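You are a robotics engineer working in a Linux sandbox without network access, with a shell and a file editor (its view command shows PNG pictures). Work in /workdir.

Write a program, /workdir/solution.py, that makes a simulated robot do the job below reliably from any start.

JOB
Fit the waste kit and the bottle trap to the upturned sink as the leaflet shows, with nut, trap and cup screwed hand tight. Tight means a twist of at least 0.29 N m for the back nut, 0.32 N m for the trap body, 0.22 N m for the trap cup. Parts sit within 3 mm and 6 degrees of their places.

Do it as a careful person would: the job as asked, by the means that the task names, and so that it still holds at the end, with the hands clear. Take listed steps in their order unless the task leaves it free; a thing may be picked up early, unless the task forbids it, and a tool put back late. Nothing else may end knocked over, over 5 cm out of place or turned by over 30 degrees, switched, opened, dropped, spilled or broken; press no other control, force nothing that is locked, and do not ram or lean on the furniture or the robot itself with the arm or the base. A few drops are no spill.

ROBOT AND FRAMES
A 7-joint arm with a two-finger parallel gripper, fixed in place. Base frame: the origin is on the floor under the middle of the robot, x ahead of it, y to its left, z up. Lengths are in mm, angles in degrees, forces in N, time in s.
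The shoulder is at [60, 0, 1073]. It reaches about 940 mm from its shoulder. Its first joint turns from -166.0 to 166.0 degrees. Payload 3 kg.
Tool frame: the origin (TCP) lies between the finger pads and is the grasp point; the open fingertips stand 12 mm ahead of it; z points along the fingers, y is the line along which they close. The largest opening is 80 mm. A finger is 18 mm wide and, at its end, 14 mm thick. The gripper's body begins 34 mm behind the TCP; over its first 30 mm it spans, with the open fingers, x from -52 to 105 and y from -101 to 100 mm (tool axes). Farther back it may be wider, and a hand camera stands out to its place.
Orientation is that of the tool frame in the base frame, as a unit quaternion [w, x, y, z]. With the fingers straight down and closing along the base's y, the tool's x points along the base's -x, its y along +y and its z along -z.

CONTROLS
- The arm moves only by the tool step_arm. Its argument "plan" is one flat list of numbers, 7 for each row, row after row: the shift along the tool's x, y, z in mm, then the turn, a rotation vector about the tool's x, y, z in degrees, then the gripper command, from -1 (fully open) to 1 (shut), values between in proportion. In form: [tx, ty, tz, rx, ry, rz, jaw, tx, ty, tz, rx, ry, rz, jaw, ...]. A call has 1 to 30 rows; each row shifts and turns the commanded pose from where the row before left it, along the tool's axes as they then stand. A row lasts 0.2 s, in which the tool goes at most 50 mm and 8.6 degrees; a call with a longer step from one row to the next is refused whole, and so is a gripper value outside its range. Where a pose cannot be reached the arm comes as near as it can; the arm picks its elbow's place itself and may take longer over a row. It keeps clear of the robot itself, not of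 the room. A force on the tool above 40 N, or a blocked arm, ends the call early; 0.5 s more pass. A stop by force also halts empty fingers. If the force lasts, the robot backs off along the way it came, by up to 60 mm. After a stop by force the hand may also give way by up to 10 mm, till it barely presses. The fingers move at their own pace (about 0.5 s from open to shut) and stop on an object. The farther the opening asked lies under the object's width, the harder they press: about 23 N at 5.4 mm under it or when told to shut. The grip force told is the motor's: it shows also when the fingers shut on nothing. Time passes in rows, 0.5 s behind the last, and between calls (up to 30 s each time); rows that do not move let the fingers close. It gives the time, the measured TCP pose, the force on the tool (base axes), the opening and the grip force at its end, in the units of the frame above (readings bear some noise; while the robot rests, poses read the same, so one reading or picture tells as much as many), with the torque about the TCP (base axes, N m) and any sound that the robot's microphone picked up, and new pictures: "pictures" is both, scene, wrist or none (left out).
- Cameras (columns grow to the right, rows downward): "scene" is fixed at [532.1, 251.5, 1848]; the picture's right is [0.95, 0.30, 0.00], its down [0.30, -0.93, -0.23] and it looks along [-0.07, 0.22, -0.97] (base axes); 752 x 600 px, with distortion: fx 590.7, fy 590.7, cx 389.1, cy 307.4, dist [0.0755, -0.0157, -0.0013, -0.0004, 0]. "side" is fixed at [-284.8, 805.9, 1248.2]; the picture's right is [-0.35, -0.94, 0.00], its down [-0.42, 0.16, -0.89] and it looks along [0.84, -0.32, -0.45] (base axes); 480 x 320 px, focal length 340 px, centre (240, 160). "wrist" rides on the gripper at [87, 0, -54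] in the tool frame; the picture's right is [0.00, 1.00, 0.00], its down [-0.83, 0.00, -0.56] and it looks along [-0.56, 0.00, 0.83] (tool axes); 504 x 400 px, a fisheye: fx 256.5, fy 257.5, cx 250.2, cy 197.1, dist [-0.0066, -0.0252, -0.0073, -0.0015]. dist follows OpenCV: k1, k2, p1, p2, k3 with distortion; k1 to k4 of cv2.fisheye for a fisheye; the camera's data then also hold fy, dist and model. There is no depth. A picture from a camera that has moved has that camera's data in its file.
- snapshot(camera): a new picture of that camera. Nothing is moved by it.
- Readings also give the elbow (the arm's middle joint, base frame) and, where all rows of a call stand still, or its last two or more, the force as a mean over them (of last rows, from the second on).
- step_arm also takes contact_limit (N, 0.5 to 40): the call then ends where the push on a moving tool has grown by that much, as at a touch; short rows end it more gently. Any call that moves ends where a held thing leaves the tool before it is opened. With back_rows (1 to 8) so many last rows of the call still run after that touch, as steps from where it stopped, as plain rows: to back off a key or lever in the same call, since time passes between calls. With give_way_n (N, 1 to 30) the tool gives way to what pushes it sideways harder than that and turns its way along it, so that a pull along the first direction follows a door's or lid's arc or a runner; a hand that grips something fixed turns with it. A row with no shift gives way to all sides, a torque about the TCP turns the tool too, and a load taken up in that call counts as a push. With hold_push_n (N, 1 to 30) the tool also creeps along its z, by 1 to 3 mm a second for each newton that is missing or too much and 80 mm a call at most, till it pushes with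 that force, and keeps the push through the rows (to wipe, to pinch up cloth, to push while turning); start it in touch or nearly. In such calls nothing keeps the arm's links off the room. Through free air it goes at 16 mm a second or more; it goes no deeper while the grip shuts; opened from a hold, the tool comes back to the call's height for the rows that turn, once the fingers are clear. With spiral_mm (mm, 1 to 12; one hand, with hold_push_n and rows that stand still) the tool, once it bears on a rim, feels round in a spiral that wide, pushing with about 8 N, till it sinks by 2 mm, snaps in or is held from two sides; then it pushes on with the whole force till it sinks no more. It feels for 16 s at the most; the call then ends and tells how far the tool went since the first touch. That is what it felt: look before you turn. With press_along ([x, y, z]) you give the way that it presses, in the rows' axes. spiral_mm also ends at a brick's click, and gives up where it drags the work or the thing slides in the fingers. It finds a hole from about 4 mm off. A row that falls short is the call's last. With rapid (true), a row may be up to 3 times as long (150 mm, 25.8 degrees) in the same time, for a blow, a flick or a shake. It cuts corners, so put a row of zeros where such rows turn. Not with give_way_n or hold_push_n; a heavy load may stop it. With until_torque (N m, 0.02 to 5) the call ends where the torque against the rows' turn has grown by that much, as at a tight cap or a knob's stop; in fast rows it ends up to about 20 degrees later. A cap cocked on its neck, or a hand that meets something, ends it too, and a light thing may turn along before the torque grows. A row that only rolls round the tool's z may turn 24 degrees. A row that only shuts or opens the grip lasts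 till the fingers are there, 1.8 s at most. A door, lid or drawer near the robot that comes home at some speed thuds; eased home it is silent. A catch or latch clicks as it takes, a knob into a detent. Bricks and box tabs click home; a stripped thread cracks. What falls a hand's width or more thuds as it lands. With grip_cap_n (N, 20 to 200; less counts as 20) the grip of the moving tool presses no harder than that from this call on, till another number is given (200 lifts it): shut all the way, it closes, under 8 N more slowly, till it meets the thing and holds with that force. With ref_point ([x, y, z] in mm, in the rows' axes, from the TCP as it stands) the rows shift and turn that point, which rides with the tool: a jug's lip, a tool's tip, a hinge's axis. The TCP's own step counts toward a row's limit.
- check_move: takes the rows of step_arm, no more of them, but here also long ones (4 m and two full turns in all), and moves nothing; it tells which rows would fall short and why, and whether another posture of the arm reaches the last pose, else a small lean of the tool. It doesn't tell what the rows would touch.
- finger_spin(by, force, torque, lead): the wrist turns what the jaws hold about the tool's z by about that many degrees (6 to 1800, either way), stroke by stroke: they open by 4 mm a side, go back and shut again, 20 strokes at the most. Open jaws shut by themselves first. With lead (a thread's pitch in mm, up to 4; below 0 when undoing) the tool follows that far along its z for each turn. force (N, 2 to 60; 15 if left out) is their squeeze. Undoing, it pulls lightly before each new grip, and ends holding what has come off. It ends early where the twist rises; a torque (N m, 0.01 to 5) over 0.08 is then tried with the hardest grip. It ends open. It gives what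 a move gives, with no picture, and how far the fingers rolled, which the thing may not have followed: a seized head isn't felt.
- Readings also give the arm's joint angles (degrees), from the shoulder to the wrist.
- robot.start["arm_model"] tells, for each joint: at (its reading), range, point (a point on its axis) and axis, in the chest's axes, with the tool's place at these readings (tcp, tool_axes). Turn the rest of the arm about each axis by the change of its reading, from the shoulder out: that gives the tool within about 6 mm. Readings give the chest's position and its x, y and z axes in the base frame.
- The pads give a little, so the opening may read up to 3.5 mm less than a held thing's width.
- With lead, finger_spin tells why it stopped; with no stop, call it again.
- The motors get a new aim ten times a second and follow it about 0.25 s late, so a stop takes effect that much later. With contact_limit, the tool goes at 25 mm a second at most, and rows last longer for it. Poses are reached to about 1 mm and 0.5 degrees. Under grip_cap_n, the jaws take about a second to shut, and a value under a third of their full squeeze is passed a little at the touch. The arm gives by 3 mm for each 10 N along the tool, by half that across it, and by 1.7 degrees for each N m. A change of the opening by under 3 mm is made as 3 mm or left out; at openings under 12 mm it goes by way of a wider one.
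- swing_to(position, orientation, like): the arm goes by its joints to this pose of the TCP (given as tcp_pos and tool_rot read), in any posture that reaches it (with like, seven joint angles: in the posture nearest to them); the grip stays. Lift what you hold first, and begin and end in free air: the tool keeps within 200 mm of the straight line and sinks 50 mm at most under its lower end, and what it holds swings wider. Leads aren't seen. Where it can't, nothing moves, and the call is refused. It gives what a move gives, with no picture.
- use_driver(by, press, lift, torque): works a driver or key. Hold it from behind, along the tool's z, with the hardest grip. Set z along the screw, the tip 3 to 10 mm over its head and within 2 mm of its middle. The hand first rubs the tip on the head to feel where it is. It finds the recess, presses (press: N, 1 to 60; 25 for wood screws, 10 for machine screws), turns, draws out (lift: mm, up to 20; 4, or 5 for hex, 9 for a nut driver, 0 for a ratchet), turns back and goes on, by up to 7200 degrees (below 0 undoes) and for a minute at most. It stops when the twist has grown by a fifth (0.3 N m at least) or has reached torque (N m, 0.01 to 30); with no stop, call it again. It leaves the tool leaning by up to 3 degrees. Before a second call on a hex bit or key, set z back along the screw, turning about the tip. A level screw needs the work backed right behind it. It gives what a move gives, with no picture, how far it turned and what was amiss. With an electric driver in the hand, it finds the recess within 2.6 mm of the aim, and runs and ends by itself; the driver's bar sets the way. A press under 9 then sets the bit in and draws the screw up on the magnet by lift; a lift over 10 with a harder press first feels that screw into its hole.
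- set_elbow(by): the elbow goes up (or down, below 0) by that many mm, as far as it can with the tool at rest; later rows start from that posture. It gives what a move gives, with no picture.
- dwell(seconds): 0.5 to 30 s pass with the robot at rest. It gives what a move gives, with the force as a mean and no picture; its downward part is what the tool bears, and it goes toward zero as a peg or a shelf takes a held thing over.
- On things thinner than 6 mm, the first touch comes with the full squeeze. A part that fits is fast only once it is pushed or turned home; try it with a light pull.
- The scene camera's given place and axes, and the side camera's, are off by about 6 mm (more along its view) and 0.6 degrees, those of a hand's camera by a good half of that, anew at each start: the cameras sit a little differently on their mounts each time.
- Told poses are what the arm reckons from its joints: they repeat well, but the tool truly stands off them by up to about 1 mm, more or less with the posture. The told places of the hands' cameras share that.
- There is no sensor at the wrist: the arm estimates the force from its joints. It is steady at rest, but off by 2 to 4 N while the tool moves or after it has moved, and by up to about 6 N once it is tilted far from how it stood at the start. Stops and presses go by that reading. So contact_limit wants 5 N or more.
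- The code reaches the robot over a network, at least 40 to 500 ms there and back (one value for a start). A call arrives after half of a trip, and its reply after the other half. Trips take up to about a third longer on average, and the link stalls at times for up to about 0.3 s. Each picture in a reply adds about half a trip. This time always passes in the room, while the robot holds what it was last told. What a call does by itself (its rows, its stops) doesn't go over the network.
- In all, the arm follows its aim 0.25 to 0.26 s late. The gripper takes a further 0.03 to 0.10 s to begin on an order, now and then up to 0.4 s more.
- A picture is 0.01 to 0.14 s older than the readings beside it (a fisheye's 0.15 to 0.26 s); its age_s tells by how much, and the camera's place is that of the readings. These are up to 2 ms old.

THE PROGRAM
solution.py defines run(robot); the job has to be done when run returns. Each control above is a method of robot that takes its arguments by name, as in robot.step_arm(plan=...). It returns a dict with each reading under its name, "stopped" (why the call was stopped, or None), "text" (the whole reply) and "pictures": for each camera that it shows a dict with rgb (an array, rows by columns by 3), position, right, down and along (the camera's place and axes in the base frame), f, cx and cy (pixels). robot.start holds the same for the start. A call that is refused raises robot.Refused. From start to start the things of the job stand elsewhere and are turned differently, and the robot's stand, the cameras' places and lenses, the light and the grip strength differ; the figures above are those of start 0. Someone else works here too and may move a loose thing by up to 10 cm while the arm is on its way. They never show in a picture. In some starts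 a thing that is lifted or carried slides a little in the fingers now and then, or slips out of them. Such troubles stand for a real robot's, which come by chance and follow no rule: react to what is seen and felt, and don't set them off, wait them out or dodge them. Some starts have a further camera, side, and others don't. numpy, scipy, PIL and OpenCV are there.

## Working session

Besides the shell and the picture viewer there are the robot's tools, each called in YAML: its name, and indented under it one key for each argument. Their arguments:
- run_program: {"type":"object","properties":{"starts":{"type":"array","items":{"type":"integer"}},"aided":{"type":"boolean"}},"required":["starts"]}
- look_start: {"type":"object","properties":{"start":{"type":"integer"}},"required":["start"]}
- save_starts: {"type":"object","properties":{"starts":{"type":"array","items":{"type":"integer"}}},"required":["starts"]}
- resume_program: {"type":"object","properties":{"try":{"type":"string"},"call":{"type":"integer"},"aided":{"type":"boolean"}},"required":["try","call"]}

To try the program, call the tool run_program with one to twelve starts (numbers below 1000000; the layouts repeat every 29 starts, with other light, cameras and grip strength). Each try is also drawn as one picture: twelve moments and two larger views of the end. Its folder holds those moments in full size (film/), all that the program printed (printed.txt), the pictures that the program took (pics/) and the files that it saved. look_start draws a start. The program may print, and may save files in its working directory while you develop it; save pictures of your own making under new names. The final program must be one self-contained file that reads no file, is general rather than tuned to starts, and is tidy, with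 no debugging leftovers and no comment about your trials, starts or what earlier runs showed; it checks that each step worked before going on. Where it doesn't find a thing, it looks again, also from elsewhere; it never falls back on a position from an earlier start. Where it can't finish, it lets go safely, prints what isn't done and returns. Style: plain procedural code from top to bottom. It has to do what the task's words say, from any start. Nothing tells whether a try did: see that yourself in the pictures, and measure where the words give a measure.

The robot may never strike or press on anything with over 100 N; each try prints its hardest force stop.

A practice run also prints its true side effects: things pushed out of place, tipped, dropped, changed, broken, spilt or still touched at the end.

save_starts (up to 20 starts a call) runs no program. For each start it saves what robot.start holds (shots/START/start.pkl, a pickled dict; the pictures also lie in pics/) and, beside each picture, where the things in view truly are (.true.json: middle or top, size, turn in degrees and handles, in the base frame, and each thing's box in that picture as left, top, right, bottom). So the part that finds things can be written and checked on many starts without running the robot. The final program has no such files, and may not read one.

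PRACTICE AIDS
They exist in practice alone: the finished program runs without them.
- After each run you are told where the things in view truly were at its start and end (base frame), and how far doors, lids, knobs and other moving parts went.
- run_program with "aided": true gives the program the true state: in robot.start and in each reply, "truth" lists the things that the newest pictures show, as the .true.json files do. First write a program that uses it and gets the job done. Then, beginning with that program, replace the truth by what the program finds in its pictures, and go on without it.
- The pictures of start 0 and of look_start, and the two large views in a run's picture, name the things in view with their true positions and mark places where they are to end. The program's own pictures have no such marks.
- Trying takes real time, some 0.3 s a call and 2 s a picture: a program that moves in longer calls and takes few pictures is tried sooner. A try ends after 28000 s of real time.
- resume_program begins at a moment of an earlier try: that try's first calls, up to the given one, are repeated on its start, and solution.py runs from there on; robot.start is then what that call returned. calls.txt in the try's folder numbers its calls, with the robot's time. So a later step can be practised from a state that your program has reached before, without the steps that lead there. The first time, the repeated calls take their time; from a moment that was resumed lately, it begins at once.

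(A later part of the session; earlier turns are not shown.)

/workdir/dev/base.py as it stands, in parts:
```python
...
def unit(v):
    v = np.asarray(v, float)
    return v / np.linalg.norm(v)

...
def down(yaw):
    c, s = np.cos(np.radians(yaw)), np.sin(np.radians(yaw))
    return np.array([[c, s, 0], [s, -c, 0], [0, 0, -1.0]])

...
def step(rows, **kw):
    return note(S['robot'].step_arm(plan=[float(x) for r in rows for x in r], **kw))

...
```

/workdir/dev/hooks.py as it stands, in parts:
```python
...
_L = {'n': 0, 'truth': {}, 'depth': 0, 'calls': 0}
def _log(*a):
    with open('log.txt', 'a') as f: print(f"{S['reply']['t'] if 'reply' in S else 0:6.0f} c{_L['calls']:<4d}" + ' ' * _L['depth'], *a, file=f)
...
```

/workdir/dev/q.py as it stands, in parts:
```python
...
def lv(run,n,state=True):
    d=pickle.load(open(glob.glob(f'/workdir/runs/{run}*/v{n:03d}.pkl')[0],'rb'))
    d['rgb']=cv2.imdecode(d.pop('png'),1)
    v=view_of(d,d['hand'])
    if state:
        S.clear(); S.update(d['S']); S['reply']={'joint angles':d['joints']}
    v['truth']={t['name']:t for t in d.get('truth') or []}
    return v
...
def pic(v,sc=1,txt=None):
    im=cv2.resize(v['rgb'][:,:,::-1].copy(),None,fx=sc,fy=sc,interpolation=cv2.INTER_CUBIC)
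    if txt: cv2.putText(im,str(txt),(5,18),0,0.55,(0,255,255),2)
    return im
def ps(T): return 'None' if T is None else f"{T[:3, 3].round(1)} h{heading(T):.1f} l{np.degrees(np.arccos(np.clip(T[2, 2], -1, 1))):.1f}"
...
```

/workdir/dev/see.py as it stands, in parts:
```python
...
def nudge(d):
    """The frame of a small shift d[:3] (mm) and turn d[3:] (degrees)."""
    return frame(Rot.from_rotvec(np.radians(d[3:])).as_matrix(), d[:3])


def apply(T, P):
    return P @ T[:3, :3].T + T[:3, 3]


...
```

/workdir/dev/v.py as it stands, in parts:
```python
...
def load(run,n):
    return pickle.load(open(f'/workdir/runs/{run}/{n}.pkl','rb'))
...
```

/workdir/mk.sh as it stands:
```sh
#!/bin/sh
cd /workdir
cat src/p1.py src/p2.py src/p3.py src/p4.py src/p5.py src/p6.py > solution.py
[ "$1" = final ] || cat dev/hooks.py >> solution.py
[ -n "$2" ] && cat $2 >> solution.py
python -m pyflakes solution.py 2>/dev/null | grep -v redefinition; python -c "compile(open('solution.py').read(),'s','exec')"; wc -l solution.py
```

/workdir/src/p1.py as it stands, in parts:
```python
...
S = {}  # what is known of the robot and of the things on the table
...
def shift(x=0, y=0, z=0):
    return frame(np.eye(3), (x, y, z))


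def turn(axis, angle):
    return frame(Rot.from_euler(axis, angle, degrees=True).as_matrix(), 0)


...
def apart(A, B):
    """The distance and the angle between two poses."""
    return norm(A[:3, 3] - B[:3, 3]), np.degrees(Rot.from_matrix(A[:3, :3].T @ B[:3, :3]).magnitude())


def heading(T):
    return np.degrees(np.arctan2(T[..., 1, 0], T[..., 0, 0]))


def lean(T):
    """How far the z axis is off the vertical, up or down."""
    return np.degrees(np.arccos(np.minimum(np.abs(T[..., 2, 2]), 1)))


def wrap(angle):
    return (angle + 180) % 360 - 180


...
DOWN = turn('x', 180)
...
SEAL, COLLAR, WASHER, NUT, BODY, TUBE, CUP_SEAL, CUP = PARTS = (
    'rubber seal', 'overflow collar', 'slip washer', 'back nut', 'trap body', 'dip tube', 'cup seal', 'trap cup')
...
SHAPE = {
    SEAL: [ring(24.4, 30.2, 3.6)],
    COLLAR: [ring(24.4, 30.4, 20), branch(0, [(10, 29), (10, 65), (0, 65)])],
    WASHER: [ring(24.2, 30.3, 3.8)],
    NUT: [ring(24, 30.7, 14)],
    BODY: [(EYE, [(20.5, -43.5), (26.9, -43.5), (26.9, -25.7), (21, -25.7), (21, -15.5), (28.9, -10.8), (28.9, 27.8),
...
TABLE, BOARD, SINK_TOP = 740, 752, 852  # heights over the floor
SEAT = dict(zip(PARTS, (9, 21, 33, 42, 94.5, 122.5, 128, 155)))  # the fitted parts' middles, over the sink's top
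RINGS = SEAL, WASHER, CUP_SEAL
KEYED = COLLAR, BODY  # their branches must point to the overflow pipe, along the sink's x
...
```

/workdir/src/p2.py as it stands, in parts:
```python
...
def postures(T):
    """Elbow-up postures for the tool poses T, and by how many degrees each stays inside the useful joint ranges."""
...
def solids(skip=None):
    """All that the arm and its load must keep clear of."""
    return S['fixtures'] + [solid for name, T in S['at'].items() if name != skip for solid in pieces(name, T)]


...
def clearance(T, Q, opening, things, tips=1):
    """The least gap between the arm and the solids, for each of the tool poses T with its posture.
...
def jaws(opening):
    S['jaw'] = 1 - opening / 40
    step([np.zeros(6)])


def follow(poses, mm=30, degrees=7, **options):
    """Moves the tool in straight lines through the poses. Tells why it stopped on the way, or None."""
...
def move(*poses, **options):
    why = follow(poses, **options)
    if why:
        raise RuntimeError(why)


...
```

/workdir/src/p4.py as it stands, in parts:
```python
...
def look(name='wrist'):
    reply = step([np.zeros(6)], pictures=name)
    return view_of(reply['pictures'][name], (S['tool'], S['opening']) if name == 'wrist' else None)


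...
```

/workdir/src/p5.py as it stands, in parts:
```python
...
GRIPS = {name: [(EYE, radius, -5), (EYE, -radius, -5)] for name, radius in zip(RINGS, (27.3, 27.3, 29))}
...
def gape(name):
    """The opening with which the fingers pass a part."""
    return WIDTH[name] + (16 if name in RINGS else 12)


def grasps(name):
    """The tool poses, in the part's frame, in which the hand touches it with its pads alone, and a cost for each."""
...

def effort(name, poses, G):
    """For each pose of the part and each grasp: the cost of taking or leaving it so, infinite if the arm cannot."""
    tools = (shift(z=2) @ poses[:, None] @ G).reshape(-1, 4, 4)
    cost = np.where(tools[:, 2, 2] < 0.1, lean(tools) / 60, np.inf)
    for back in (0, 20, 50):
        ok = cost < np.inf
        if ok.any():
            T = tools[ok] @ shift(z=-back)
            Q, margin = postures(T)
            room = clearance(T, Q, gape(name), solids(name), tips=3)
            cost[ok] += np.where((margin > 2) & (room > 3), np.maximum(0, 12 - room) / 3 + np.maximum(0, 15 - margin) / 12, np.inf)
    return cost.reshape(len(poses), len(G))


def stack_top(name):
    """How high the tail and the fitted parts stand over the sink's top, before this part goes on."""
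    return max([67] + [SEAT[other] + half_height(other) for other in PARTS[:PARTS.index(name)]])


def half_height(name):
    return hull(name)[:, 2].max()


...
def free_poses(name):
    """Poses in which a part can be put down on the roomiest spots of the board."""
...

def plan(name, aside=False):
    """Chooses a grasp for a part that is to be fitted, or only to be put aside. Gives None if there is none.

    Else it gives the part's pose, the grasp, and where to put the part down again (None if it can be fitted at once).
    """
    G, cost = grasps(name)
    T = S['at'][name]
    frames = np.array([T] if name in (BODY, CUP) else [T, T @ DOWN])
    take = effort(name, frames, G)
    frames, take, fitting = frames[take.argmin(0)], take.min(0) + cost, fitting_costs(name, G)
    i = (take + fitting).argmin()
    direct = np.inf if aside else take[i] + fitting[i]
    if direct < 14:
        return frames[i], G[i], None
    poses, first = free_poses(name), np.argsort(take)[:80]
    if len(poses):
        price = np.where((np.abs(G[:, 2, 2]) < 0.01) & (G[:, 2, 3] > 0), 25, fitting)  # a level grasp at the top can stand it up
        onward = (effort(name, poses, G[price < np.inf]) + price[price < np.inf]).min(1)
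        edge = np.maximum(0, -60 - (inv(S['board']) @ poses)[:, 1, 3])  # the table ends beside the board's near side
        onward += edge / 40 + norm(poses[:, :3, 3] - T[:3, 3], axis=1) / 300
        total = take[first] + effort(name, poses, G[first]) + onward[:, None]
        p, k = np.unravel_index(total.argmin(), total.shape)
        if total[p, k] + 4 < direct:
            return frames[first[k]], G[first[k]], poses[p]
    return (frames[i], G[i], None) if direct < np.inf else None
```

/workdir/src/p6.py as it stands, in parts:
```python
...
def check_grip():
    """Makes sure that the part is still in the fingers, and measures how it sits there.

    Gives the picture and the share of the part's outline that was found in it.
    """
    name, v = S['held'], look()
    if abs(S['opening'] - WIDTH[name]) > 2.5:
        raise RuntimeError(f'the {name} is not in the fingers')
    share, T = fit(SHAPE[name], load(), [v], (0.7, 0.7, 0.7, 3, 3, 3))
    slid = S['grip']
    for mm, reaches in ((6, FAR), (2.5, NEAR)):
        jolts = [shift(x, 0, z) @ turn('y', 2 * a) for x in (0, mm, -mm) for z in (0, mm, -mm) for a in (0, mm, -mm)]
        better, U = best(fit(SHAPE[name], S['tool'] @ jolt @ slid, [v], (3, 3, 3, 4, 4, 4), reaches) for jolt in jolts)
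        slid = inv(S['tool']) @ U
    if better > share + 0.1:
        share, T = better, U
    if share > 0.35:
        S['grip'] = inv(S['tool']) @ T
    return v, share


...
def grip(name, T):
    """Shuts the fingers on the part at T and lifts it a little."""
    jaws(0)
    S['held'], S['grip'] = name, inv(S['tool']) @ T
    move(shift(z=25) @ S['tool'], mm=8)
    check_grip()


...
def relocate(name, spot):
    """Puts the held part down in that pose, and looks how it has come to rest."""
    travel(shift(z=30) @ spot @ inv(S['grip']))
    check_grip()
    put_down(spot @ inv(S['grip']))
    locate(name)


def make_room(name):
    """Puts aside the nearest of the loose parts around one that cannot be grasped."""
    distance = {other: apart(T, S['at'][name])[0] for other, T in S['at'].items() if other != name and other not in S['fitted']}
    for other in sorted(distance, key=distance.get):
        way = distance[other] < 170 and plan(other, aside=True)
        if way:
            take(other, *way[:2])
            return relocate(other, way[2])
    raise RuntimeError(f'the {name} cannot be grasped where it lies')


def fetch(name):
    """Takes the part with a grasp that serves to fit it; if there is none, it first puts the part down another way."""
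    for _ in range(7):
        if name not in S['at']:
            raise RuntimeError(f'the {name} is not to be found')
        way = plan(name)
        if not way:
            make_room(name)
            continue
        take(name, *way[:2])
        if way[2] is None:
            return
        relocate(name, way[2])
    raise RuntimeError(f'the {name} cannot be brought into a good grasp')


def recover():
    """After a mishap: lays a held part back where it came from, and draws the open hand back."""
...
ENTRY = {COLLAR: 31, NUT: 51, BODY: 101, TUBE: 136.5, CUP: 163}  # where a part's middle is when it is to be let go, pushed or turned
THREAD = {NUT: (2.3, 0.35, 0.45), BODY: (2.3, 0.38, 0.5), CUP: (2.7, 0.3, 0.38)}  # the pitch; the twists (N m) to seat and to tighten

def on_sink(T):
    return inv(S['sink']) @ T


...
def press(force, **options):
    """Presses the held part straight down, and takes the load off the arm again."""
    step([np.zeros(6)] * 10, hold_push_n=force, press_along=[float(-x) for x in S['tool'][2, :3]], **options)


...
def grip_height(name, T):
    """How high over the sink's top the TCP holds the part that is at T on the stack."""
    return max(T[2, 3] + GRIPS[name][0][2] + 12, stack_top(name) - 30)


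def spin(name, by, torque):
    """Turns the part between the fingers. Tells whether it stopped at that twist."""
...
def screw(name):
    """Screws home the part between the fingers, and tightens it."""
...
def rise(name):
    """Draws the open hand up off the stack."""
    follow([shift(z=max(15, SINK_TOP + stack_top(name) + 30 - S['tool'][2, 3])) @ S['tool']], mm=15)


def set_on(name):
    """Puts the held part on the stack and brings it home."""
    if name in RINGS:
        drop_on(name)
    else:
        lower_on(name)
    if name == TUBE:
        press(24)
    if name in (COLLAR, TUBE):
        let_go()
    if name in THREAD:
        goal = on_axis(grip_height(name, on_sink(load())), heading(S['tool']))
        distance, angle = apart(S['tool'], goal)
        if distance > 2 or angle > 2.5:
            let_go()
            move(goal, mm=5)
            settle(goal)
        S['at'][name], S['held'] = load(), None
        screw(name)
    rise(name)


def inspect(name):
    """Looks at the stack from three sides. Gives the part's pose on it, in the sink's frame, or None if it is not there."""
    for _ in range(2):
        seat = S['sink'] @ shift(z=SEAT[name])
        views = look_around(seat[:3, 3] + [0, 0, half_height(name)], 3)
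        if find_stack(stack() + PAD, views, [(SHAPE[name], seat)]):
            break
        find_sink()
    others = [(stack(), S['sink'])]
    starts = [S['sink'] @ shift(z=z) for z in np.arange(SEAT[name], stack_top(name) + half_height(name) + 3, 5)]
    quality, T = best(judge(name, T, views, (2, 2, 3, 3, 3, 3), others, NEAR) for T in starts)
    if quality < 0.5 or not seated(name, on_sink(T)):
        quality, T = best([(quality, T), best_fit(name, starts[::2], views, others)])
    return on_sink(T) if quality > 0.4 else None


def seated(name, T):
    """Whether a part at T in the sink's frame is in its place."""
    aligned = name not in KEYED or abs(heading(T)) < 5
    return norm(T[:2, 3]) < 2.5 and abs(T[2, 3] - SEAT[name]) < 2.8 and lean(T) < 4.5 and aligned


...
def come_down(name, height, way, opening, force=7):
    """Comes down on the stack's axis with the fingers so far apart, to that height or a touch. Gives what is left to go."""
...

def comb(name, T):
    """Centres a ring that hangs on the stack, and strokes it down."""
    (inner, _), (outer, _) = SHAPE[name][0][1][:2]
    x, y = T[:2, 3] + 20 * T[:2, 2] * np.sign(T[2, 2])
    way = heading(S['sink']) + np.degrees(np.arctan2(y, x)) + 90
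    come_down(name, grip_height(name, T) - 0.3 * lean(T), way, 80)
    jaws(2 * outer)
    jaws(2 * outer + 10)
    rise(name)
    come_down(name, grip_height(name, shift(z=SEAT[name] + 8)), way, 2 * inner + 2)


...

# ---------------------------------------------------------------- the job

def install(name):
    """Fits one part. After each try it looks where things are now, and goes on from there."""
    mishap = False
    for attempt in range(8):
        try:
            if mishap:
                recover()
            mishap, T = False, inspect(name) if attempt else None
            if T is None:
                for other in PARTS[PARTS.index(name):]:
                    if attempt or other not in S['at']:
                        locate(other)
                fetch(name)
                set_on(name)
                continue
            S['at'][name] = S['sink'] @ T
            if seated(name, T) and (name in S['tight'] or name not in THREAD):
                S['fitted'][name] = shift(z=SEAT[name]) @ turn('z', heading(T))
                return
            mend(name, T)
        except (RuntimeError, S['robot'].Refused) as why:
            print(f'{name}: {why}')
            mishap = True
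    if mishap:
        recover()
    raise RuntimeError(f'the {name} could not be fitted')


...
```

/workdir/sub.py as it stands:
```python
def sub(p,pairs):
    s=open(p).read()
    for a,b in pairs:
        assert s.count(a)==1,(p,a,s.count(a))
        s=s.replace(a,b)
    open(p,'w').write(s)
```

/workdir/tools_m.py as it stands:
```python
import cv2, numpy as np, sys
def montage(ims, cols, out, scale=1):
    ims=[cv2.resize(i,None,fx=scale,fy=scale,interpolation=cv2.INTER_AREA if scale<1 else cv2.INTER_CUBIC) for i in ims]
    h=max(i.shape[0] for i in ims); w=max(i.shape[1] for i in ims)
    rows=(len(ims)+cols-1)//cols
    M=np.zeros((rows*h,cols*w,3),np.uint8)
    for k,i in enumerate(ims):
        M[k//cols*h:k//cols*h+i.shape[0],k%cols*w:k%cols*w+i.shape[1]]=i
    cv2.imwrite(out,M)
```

View /workdir/tmp/m.png

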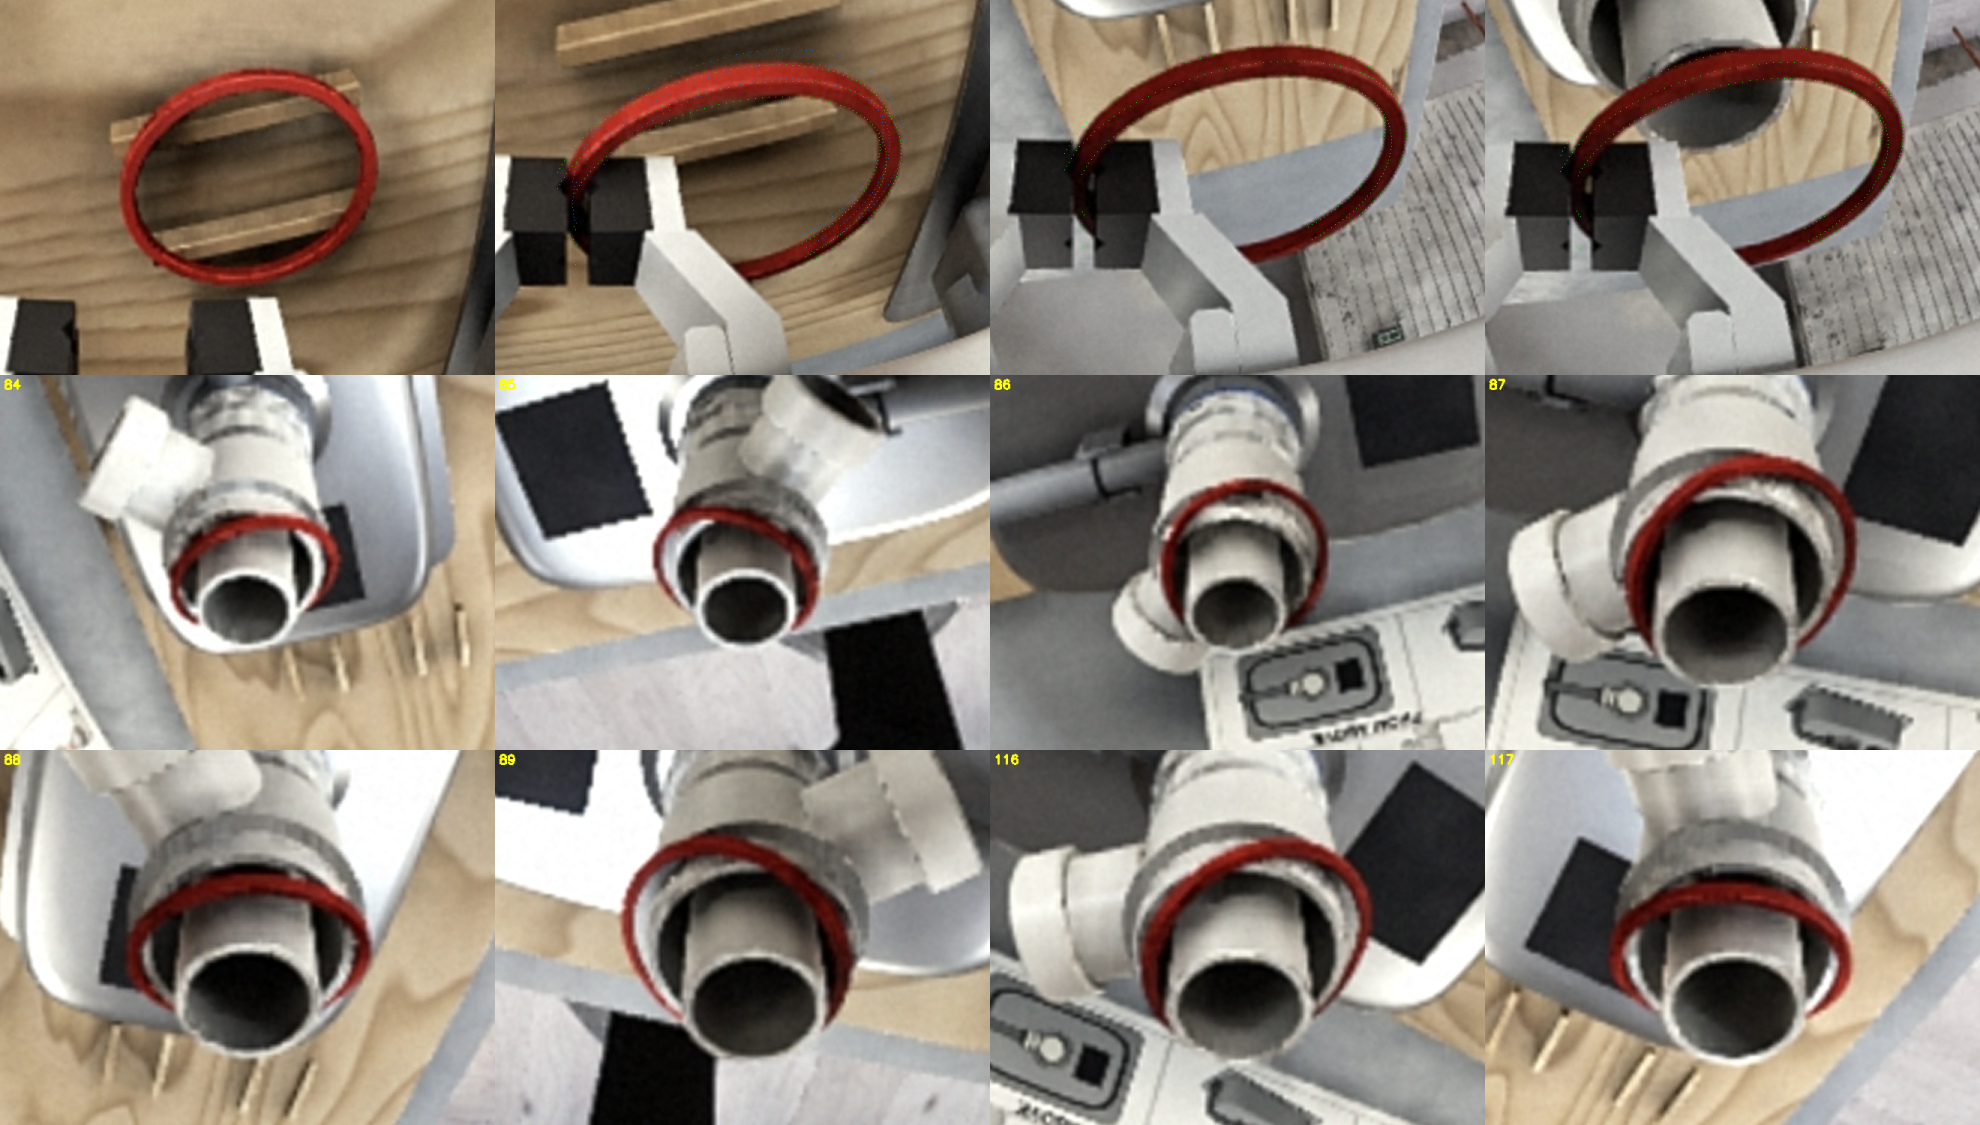

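```bash
cd /workdir && cat > tmp/a.py <<'E'
exec(open('dev/q.py').read())
import re
out={}
for run in sorted(glob.glob('runs/02[125]_*')):
    run=run[5:]; nominal=None; last=None
    for n in range(1,200):
        f=glob.glob(f'/workdir/runs/{run}/v{n:03d}.pkl')
        if not f: break
        d=pickle.load(open(f[0],'rb')); s=d['S']; h=s['held']
        if h and h!=last: nominal=s['grip']; k=0
        if h in RINGS:
            t={t['name']:t for t in d['truth']}.get(h)
            f2=f'/workdir/runs/{run}/v{n+1:03d}.pkl'
            if t and os.path.exists(f2):
                g=pickle.load(open(f2,'rb'))['S']['grip']
                tr=apply(inv(s['tool']),np.array(t['centre']))
                sg=np.sign(nominal[1,3])
                out.setdefault(h,[]).append(np.r_[(tr-nominal[:3,3])[[0,2]],tr[1]*sg,(g[:3,3]-tr)*[1,sg,1],k,t['tilt']]); k+=1
        last=h
for h,a in out.items():
    a=np.array(a); print(h,len(a),'true-nominal x,z; true y; fit-true x y z; k; tilt'); print(' mean',a.mean(0),'\n sd',a.std(0),'\n min',a.min(0),'\n max',a.max(0))
E
OMP_NUM_THREADS=1 python tmp/a.py
```

```text
rubber seal 54 true-nominal x,z; true y; fit-true x y z; k; tilt
 mean [-0.12 -0.67 26.5  -0.85  0.11  0.63  1.    0.39] 
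 sd [0.66 0.45 0.38 0.67 0.46 0.53 0.82 0.59] 
 min [-2.1  -1.55 25.27 -3.31 -0.94 -0.02  0.    0.  ] 
 max [ 0.97  0.51 27.22  0.16  1.25  2.91  2.    2.  ]
slip washer 63 true-nominal x,z; true y; fit-true x y z; k; tilt
 mean [-0.08 -0.61 26.67 -0.89  0.11  0.8   1.37  0.76] 
 sd [0.9  0.68 0.44 0.86 0.64 0.49 1.31 1.08] 
 min [-2.02 -1.93 25.06 -2.58 -1.85 -0.19  0.    0.  ] 
 max [ 2.09  2.39 27.56  2.    1.3   1.77  6.    5.  ]
cup seal 39 true-nominal x,z; true y; fit-true x y z; k; tilt
 mean [-0.14 -0.74 28.62  0.17 -0.41 -0.18  1.    0.64] 
 sd [0.55 0.6  0.44 1.03 0.85 0.96 0.82 0.73] 
 min [-1.57 -2.04 27.55 -1.47 -2.96 -2.98  0.    0.  ] 
 max [ 0.93  1.   29.85  3.02  1.02  1.17  2.    3.  ]
```

```bash
cd /workdir && grep -h "inspect.*None" runs/02[125]*/log.txt | awk '{print $4,$5,$6}' | sort | uniq -c | tr '\n' ';'; cat > tmp/a.py <<'E'
exec(open('dev/q.py').read())
ims=[pic(lv('025_start120',n),1,n) for n in (81,82)]
v=lv('025_start120',89)
T=S['at'][BODY]; print(ps(inv(S['board'])@T), ps(inv(S['board'])@S['leaflet']))
G,cost=grasps(BODY); tools=shift(z=2)@T@G
Q,m=postures(tools); 
rooms=np.array([clearance(tools,Q,gape(BODY),[s],tips=3) for s in solids(BODY)])
ok=(tools[:,2,2]<0.1)&(m>2)
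for i in np.argsort(-(rooms.min(0)-1000*~ok))[:8]: print(f'lean{lean(tools[i]):.0f} z{G[i,2,3]:.0f} m{m[i]:.0f} room{rooms[:,i].min():.1f} solid{rooms[:,i].argmin()}')
montage(ims,2,'tmp/m.png')
E
OMP_NUM_THREADS=1 python tmp/a.py
```

```text
      1 back nut q0.24;      1 back nut q0.27;      1 cup seal q0.37;      1 cup seal q0.38;      1 cup seal q0.39;      1 dip tube q0.14;      1 dip tube q0.16;      1 slip washer q0.08;      2 trap body q0.15;      1 trap body q0.16;      8 trap body q0.17;      4 trap body q0.18;      7 trap body q0.19;      2 trap body q0.2;      3 trap body q0.21;      1 trap body q0.23;      1 trap cup q0.18;[199.7 180.5  24.7] h166.1 l75.6 [ 87.1 252.1 -12. ] h-15.0 l61.2
lean41 z46 m5 room-2.3 solid1
lean26 z46 m13 room-2.3 solid3
lean26 z45 m13 room-3.3 solid3
lean41 z45 m5 room-4.5 solid1
lean27 z48 m9 room-9.1 solid3
lean27 z46 m9 room-10.0 solid3
lean12 z46 m19 room-10.8 solid3
lean12 z45 m19 room-12.3 solid3
```

View /workdir/tmp/m.png

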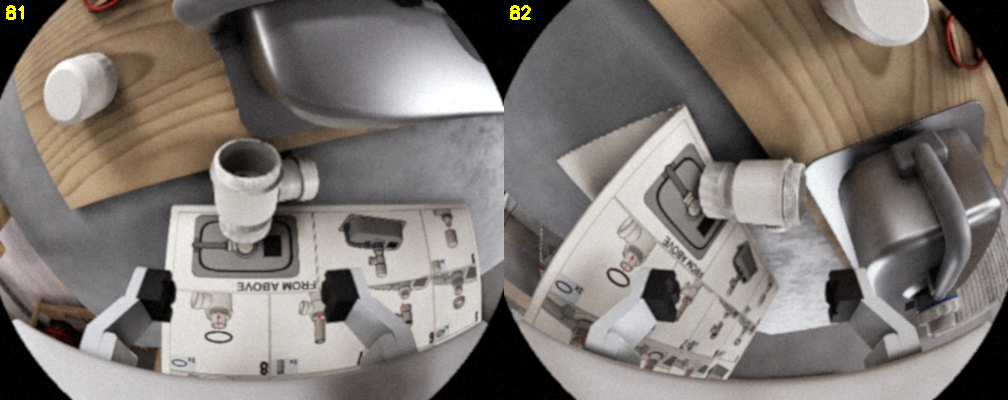

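```bash
cd /workdir && cat > tmp/e.py <<'E'
import sys; sys.path.insert(0,'/workdir')
from sub import sub
sub('src/p5.py',[
('''def effort(name, poses, G):
    """For each pose of the part and each grasp: the cost of taking or leaving it so, infinite if the arm cannot."""''',
'''def effort(name, poses, G, least=3):
    """For each pose of the part and each grasp: the cost of taking or leaving it so, infinite without the least room."""'''),
("(room > 3)","(room > least)"),
("def plan(name, aside=False):","def plan(name, aside=False, least=3):"),
("take = effort(name, frames, G)","take = effort(name, frames, G, least)"),
])
sub('src/p6.py',[
("""    if share > 0.35:
        S['grip'] = inv(S['tool']) @ T
""","""    soft = name in (SEAL, CUP_SEAL) and apart(T, load())[0] < 8  # it bends in the grip, which misleads the fit by a little
    if share > 0.35 and not soft:
        S['grip'] = inv(S['tool']) @ T
"""),
("""    S['held'], S['grip'] = name, inv(S['tool']) @ T
""","""    S['held'], S['grip'] = name, inv(S['tool']) @ T
    S['grip'][1, 3] = np.sign(S['grip'][1, 3]) * max(0, GRIPS[name][0][1] - 0.5)  # the pads have drawn it between them
"""),
('''    """Puts aside the nearest of the loose parts around one that cannot be grasped."""''','''    """Puts aside the nearest of the loose parts around one that cannot be grasped. Tells whether there was one."""'''),
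("""            return relocate(other, way[2])
    raise RuntimeError(f'the {name} cannot be grasped where it lies')
""","""            relocate(other, way[2])
            return True
    return False
"""),
("""        if not way:
            make_room(name)
            continue
""","""        if not way and make_room(name):
            continue
        way = way or plan(name, least=-3)
        if not way:
            raise RuntimeError(f'the {name} cannot be grasped where it lies')
"""),
("BODY: (2.3, 0.38, 0.5)","BODY: (2.3, 0.38, 0.54)"),
('''"""Presses the held part straight down, and takes the load off the arm again."""''','''"""Presses the held part straight down."""'''),
("""        press(24)
""","""        press(24)
        if on_sink(load())[2, 3] < SEAT[TUBE] + 3:
            S['tight'].add(TUBE)
"""),
("""    if quality < 0.5 or not seated(name, on_sink(T)):""","""    if quality < 0.5 or name in KEYED or not seated(name, on_sink(T)):"""),
("if quality > 0.4 else None","if quality > (0.3 if name in RINGS else 0.4) else None"),
("abs(heading(T)) < 5\n","abs(heading(T)) < 4.5\n"),
("(name in S['tight'] or name not in THREAD)","(name in S['tight'] or name not in (*THREAD, TUBE))"),
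])
s=open('src/p6.py').read()
a=s.index('def comb(name, T):'); b=s.index('# ---------------------------------------------------------------- the job')
s=s[:a]+'''def free_ring(name, T):
    """Pinches a ring that hangs on the stack, lets it fall again from level over the middle, and strokes it down."""
    (inner, _), (outer, _) = SHAPE[name][0][1][:2]
    normal = T[:3, 2] * np.sign(T[2, 2])
    way = heading(S['sink']) + np.degrees(np.arctan2(normal[1], normal[0]))
    come_down(name, max(T[2, 3] + 5, SEAT[name] + 12, stack_top(name) - 30), way, 76)
    jaws(2 * outer - 3)
    ring_pose, up = shift(*apply(S['sink'], T[:3, 3])), shift(z=9)
    levelling = nudge(np.r_[0, 0, 0, unit(np.cross(S['sink'][:3, :3] @ normal, [0, 0, 1])) * min(lean(T), 20)])
    follow([up @ S['tool'], up @ shift(*S['sink'][:2, 3], ring_pose[2, 3]) @ levelling @ inv(ring_pose) @ S['tool']], mm=8)
    jaws(2 * outer + 10)
    rise(name)
    come_down(name, grip_height(name, shift(z=SEAT[name] + 8)), way + 90, 2 * inner + 2)


def take_off(name, T):
    """Takes the part between the fingers off the stack again; it is unscrewed first if need be."""
    S['tight'].discard(name)
    if name in THREAD and T[2, 3] < ENTRY[name] + 3:
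        if not any(spin(name, -800, 0.7) for _ in range(3)):
            raise RuntimeError(f'the {name} does not come off its thread')
        T = on_sink(S['tool'] @ DOWN @ shift(z=-GRIPS[name][0][2] - 12))
    grip(name, S['sink'] @ T)
    poses = free_poses(name)
    spot = poses[(effort(name, poses, inv(S['grip'])[None])[:, 0] + np.linspace(0, 3, len(poses))).argmin()]
    move(shift(z=max(0, SINK_TOP + stack_top(name) + half_height(name) + 20 - load()[2, 3])) @ S['tool'], mm=10)
    S['taken'] = spot @ inv(S['grip'])
    recover()


def mend(name, T):
    """Puts right a part that is on the stack at T, but not in its place or not tight."""
    if name in RINGS:
        free_ring(name, T)
    elif name == TUBE:
        come_down(name, SEAT[TUBE] + half_height(TUBE) + 2, heading(S['sink']) + 90, 20, 32)
        S['tight'].add(TUBE)
    elif come_down(name, grip_height(name, T), heading(S['sink'] @ T) + (90 if name == BODY else 0), 80) > 3:
        raise RuntimeError(f'the fingers do not get round the {name}')
    elif name in THREAD and name not in S['tight'] and T[2, 3] < ENTRY[name] + 3 and lean(T) < 5:
        screw(name)
    elif name == BODY and name in S['tight'] and 0 < heading(T) < 12 and seated(NUT, shift(z=SEAT[NUT] - SEAT[BODY]) @ T):
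        spin(name, max(6, heading(T)), 0.63)
    else:
        return take_off(name, T)
    rise(name)


'''+s[b:]
open('src/p6.py','w').write(s)
sub('src/p6.py',[
("0 < heading(T) < 12 and seated(NUT, shift(z=SEAT[NUT] - SEAT[BODY]) @ T):","heading(T) > 0 and seated(name, T @ turn('z', -6)):"),
])
E
python tmp/e.py && cat > tmp/x1.py <<'E'

_line_up = line_up
_cnt = {}
def line_up(name):
    hover = _line_up(name)
    _cnt[name] = _cnt.get(name, 0) + 1
    rng = np.random.default_rng(int(abs(S['sink'][0, 3] * 1000)))
    if _cnt[name] == 1 and name in RINGS:
        a, r = rng.uniform(0, 6.28), rng.uniform(2.3, 4.5)
        d = shift(r * np.cos(a), r * np.sin(a))
        _log('INJECT', name, on_sink(d @ S['sink'])[:2, 3])
        return d @ hover
    if _cnt[name] == 1 and name in KEYED and rng.uniform() < 0.6:
        a = 9 if name == COLLAR else rng.choice([5, -12])
        _log('INJECT', name, 'turn', a)
        return S['sink'] @ turn('z', a) @ inv(S['sink']) @ hover
    return hover
_install = install
def install(name):
    _install(name)
    if name in THREAD:
        T = S['fitted'][name]
        come_down(name, grip_height(name, T), heading(S['sink']) + 90, 80)
        jaws(0); out = []
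        t0 = step([np.zeros(6)] * 2)['torque'][2]; h0 = heading(S['tool'])
        for k in range(7):
            r = step([[0, 0, 0, 0, 0, 1.0], np.zeros(6), np.zeros(6)], pictures='wrist'); v = look()
            out.append(f"{wrap(heading(S['tool']) - h0):.1f}:{r['torque'][2] - t0:.2f}:{_L['truth'][name]['yaw']:.0f}")
        _log('TWIST', name, t0, *out)
        jaws(80); rise(name)
    if name == TUBE:
        come_down(name, grip_height(name, S['fitted'][name]), heading(S['sink']) + 90, 50)
        jaws(0); out = []; f0 = step([np.zeros(6)] * 2)['wrist_force'][2]
        for k in range(4):
            r = step([[0, 0, -1.0, 0, 0, 0], np.zeros(6), np.zeros(6)]); v = look()
            out.append(f"{S['tool'][2, 3]:.1f}:{r['wrist_force'][2] - f0:.1f}:{_L['truth'][name]['centre'][2]:.0f}")
        _log('PULL', *out)
        press(24); jaws(50); rise(name)
E
./mk.sh dev tmp/x1.py
```

```text
1420 solution.py
```

run_program:
  starts: [122,123,125,126,127,128]
  aided: true

```text
start 122: the program ran to its end; ended at 342 s after 139 calls; force stops 7, the hardest at 82 N; side effects: none; picture: runs/027_start122/film.png
truly, at the start (base frame, mm): rubber seal middle [219.0, 587.0, 762.0], turned -45.0 degrees; overflow collar middle [222.0, 817.0, 762.0], turned -158.0 degrees; slip washer middle [290.0, 658.0, 762.0], turned -45.0 degrees; dip tube middle [692.0, 160.0, 789.0], turned -57.0 degrees; cup seal middle [580.0, 226.0, 762.0], turned -45.0 degrees; back nut middle [147.0, 710.0, 759.0], turned 45.0 degrees; trap body middle [748.0, 268.0, 780.0], turned -164.0 degrees; trap cup middle [605.0, 127.0, 777.0], turned 52.0 degrees; upturned sink middle [462.0, 471.0, 835.0], turned -45.0 degrees
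truly, at the end (base frame, mm): rubber seal middle [201.0, 609.0, 872.0], turned -59.0 degrees; overflow collar middle [249.0, 780.0, 762.0], turned -155.0 degrees; slip washer middle [290.0, 658.0, 762.0], turned -45.0 degrees; dip tube middle [692.0, 160.0, 789.0], turned -57.0 degrees; cup seal middle [580.0, 226.0, 762.0], turned -45.0 degrees; back nut middle [140.0, 724.0, 759.0], turned 44.0 degrees; trap body middle [748.0, 268.0, 780.0], turned -164.0 degrees; trap cup middle [605.0, 127.0, 777.0], turned 52.0 degrees; upturned sink middle [200.0, 609.0, 846.0], turned -116.0 degrees; sink kit board middle [438.0, 453.0, 750.0], turned -45.0 degrees; sink leaflet middle [608.0, 738.0, 873.0], turned -38.0 degrees
overflow collar: the overflow collar is no longer where it was
overflow collar: the overflow collar is not in the fingers
overflow collar: stopped in row 30: the force on the tool passed its limit at 42 N (the readings are from after the stop); the commanded pose is now the measured one
overflow collar: stopped in row 9: the force on the tool passed its limit at 59 N (the readings are from after the stop); the commanded pose is now the measured one
overflow collar: stopped in row 9: the force on the tool passed its limit at 82 N (the readings are from after the stop); the commanded pose is now the measured one
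overflow collar: stopped in row 9: the force on the tool passed its limit at 49 N (the readings are from after the stop); the commanded pose is now the measured one
overflow collar: stopped in row 9: the force on the tool passed its limit at 58 N (the readings are from after the stop); the commanded pose is now the measured one
overflow collar: stopped in row 10: the force on the tool passed its limit at 68 N (the readings are from after the stop); the commanded pose is now the measured one
Stopped: stopped in row 10: the force on the tool passed its limit at 49 N (the readings are from after the stop); the commanded pose is now the measured one. Not fitted: overflow collar, slip washer, back nut, trap body, dip tube, cup seal, trap cup

start 123: the program ran to its end; ended at 447 s after 184 calls; force stops 6, the hardest at 63 N; side effects: none; picture: runs/027_start123/film.png
truly, at the start (base frame, mm): rubber seal middle [219.0, 587.0, 762.0], turned -45.0 degrees; overflow collar middle [183.0, 768.0, 762.0], turned 175.0 degrees; slip washer middle [290.0, 658.0, 762.0], turned -45.0 degrees; dip tube middle [563.0, 127.0, 789.0], turned 152.0 degrees; cup seal middle [580.0, 226.0, 762.0], turned -45.0 degrees; back nut middle [108.0, 617.0, 759.0], turned 70.0 degrees; trap body middle [785.0, 363.0, 773.0], turned -34.0 degrees; trap cup middle [764.0, 165.0, 777.0], turned -130.0 degrees
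truly, at the end (base frame, mm): rubber seal middle [170.0, 721.0, 881.0], turned 122.0 degrees; overflow collar middle [183.0, 719.0, 762.0], turned -44.0 degrees; slip washer middle [290.0, 658.0, 762.0], turned -45.0 degrees; dip tube middle [563.0, 127.0, 789.0], turned 152.0 degrees; cup seal middle [580.0, 226.0, 762.0], turned -45.0 degrees; back nut middle [108.0, 617.0, 759.0], turned 70.0 degrees; trap body middle [785.0, 363.0, 773.0], turned -34.0 degrees; trap cup middle [764.0, 165.0, 777.0], turned -130.0 degrees; upturned sink middle [171.0, 724.0, 855.0], turned 68.0 degrees; sink kit board middle [438.0, 453.0, 750.0], turned -45.0 degrees
overflow collar: the overflow collar is not in the fingers
overflow collar: stopped in row 30: the force on the tool passed its limit at 49 N (the readings are from after the stop); the commanded pose is now the measured one
overflow collar: stopped in row 9: the force on the tool passed its limit at 57 N (the readings are from after the stop); the commanded pose is now the measured one
overflow collar: stopped in row 9: the force on the tool passed its limit at 63 N (the readings are from after the stop); the commanded pose is now the measured one
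overflow collar: stopped in row 9: the force on the tool passed its limit at 58 N (the readings are from after the stop); the commanded pose is now the measured one
overflow collar: stopped in row 9: the force on the tool passed its limit at 60 N (the readings are from after the stop); the commanded pose is now the measured one
Stopped: stopped in row 9: the force on the tool passed its limit at 55 N (the readings are from after the stop); the commanded pose is now the measured one. Not fitted: overflow collar, slip washer, back nut, trap body, dip tube, cup seal, trap cup

start 125: the program ran to its end; ended at 2122 s after 699 calls; force stops 1, the hardest at 44 N; side effects: ws tube is still touched; picture: runs/027_start125/film.png
truly, at the start (base frame, mm): rubber seal middle [255.0, 693.0, 762.0], turned -45.0 degrees; overflow collar middle [165.0, 651.0, 762.0], turned -17.0 degrees; slip washer middle [325.0, 764.0, 762.0], turned -45.0 degrees; dip tube middle [701.0, 347.0, 789.0], turned 4.0 degrees; cup seal middle [615.0, 332.0, 762.0], turned -45.0 degrees; back nut middle [128.0, 779.0, 759.0], turned 157.0 degrees; trap body middle [664.0, 247.0, 780.0], turned 25.0 degrees; trap cup middle [746.0, 187.0, 773.0], turned -126.0 degrees; upturned sink middle [497.0, 577.0, 835.0], turned -45.0 degrees; sink kit board middle [474.0, 559.0, 750.0], turned -45.0 degrees
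truly, at the end (base frame, mm): rubber seal middle [558.0, 629.0, 861.0], turned 3.0 degrees; overflow collar middle [569.0, 615.0, 873.0], turned -52.0 degrees; slip washer middle [558.0, 630.0, 885.0], turned 8.0 degrees; dip tube middle [620.0, 333.0, 998.0], turned 120.0 degrees; cup seal middle [614.0, 331.0, 762.0], turned -45.0 degrees; back nut middle [557.0, 629.0, 894.0], turned -158.0 degrees; trap body middle [568.0, 617.0, 947.0], turned -49.0 degrees; trap cup middle [747.0, 186.0, 773.0], turned -126.0 degrees; upturned sink middle [559.0, 627.0, 835.0], turned -51.0 degrees; sink kit board middle [474.0, 559.0, 750.0], turned -45.0 degrees
cup seal: stopped in row 5: the force on the tool passed its limit at 44 N (the readings are from after the stop); the commanded pose is now the measured one
cup seal: the cup seal is not to be found
cup seal: something is in the way to the cup seal
cup seal: something is in the way to the cup seal
cup seal: something is in the way to the cup seal
cup seal: something is in the way to the cup seal
cup seal: the sink is not to be found
cup seal: the camera cannot be brought there
Stopped: the cup seal could not be fitted. Not fitted: cup seal, trap cup

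start 126: the program ran to its end; ended at 434 s after 190 calls; force stops 6, the hardest at 66 N; side effects: ws sink tipped; ws sink on the floor; ws seal on the floor; picture: runs/027_start126/film.png
truly, at the start (base frame, mm): rubber seal middle [184.0, 622.0, 762.0], turned -45.0 degrees; overflow collar middle [88.0, 597.0, 762.0], turned -40.0 degrees; slip washer middle [254.0, 693.0, 762.0], turned -45.0 degrees; dip tube middle [598.0, 351.0, 789.0], turned -31.0 degrees; cup seal middle [544.0, 262.0, 762.0], turned -45.0 degrees; back nut middle [261.0, 851.0, 759.0], turned 72.0 degrees; trap body middle [744.0, 388.0, 771.0], turned -141.0 degrees; trap cup middle [568.0, 104.0, 777.0], turned -59.0 degrees; upturned sink middle [426.0, 507.0, 835.0], turned -45.0 degrees
truly, at the end (base frame, mm): rubber seal middle [-455.0, 351.0, 147.0], turned -64.0 degrees; overflow collar middle [43.0, 684.0, 762.0], turned -45.0 degrees; slip washer middle [254.0, 693.0, 762.0], turned -45.0 degrees; dip tube middle [598.0, 351.0, 789.0], turned -31.0 degrees; cup seal middle [544.0, 262.0, 762.0], turned -45.0 degrees; back nut middle [261.0, 851.0, 759.0], turned 72.0 degrees; trap body middle [744.0, 388.0, 771.0], turned -141.0 degrees; trap cup middle [568.0, 104.0, 777.0], turned -59.0 degrees
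overflow collar: the overflow collar is not in the fingers
overflow collar: stopped in row 4: the force on the tool passed its limit at 60 N (the readings are from after the stop); the commanded pose is now the measured one
overflow collar: stopped in row 9: the force on the tool passed its limit at 58 N (the readings are from after the stop); the commanded pose is now the measured one
overflow collar: stopped in row 9: the force on the tool passed its limit at 66 N (the readings are from after the stop); the commanded pose is now the measured one
overflow collar: stopped in row 9: the force on the tool passed its limit at 48 N (the readings are from after the stop); the commanded pose is now the measured one
overflow collar: stopped in row 9: the force on the tool passed its limit at 48 N (the readings are from after the stop); the commanded pose is now the measured one
Stopped: stopped in row 9: the force on the tool passed its limit at 49 N (the readings are from after the stop); the commanded pose is now the measured one. Not fitted: overflow collar, slip washer, back nut, trap body, dip tube, cup seal, trap cup

start 127: the program ran to its end; ended at 1118 s after 412 calls; force stops 0; side effects: none; picture: runs/027_start127/film.png
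truly, at the start (base frame, mm): rubber seal middle [148.0, 658.0, 762.0], turned -45.0 degrees; overflow collar middle [62.0, 829.0, 762.0], turned -35.0 degrees; slip washer middle [219.0, 728.0, 762.0], turned -45.0 degrees; dip tube middle [676.0, 211.0, 789.0], turned 134.0 degrees; cup seal middle [509.0, 297.0, 762.0], turned -45.0 degrees; back nut middle [3.0, 711.0, 759.0], turned -23.0 degrees; trap body middle [695.0, 444.0, 775.0], turned 116.0 degrees; trap cup middle [590.0, 354.0, 777.0], turned -160.0 degrees; upturned sink middle [391.0, 542.0, 835.0], turned -45.0 degrees
truly, at the end (base frame, mm): rubber seal middle [389.0, 544.0, 861.0], turned 16.0 degrees; overflow collar middle [400.0, 530.0, 873.0], turned -47.0 degrees; slip washer middle [389.0, 545.0, 885.0], turned -165.0 degrees; dip tube middle [676.0, 211.0, 789.0], turned 134.0 degrees; cup seal middle [509.0, 297.0, 762.0], turned -45.0 degrees; back nut middle [389.0, 544.0, 894.0], turned 27.0 degrees; trap body middle [401.0, 534.0, 947.0], turned -37.0 degrees; trap cup middle [590.0, 354.0, 777.0], turned -160.0 degrees; upturned sink middle [391.0, 541.0, 835.0], turned -47.0 degrees; sink kit board middle [368.0, 523.0, 750.0], turned -45.0 degrees; sink leaflet middle [536.0, 832.0, 873.0], turned -53.0 degrees
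Stopped: the trap body could not be fitted. Not fitted: trap body, dip tube, cup seal, trap cup

start 128: the program ran to its end; ended at 631 s after 264 calls; force stops 0; side effects: none; picture: runs/027_start128/film.png
truly, at the start (base frame, mm): rubber seal middle [148.0, 516.0, 762.0], turned -45.0 degrees; overflow collar middle [199.0, 721.0, 762.0], turned -158.0 degrees; slip washer middle [219.0, 587.0, 762.0], turned -45.0 degrees; dip tube middle [748.0, 143.0, 789.0], turned -17.0 degrees; cup seal middle [509.0, 156.0, 762.0], turned -45.0 degrees; back nut middle [314.0, 670.0, 757.0], turned 164.0 degrees; trap body middle [719.0, 280.0, 775.0], turned 116.0 degrees; trap cup middle [641.0, 98.0, 777.0], turned 150.0 degrees; upturned sink middle [391.0, 401.0, 835.0], turned -45.0 degrees; sink kit board middle [368.0, 382.0, 750.0], turned -45.0 degrees
truly, at the end (base frame, mm): rubber seal middle [333.0, 613.0, 873.0], turned 135.0 degrees; overflow collar middle [330.0, 595.0, 884.0], turned -106.0 degrees; slip washer middle [209.0, 582.0, 762.0], turned -40.0 degrees; dip tube middle [748.0, 143.0, 789.0], turned -17.0 degrees; cup seal middle [509.0, 155.0, 762.0], turned -45.0 degrees; back nut middle [312.0, 670.0, 759.0], turned 164.0 degrees; trap body middle [719.0, 280.0, 775.0], turned 116.0 degrees; trap cup middle [641.0, 97.0, 777.0], turned 150.0 degrees
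overflow collar: stopped in row 4: the held thing left the tool; the commanded pose is now the measured one
overflow collar: stopped in row 17: the held thing left the tool; the commanded pose is now the measured one
overflow collar: the sink is not to be found
overflow collar: the sink is not to be found
overflow collar: the sink is not to be found
overflow collar: the sink is not to be found
overflow collar: the sink is not to be found
Stopped: the overflow collar could not be fitted. Not fitted: overflow collar, slip washer, back nut, trap body, dip tube, cup seal, trap cup
```

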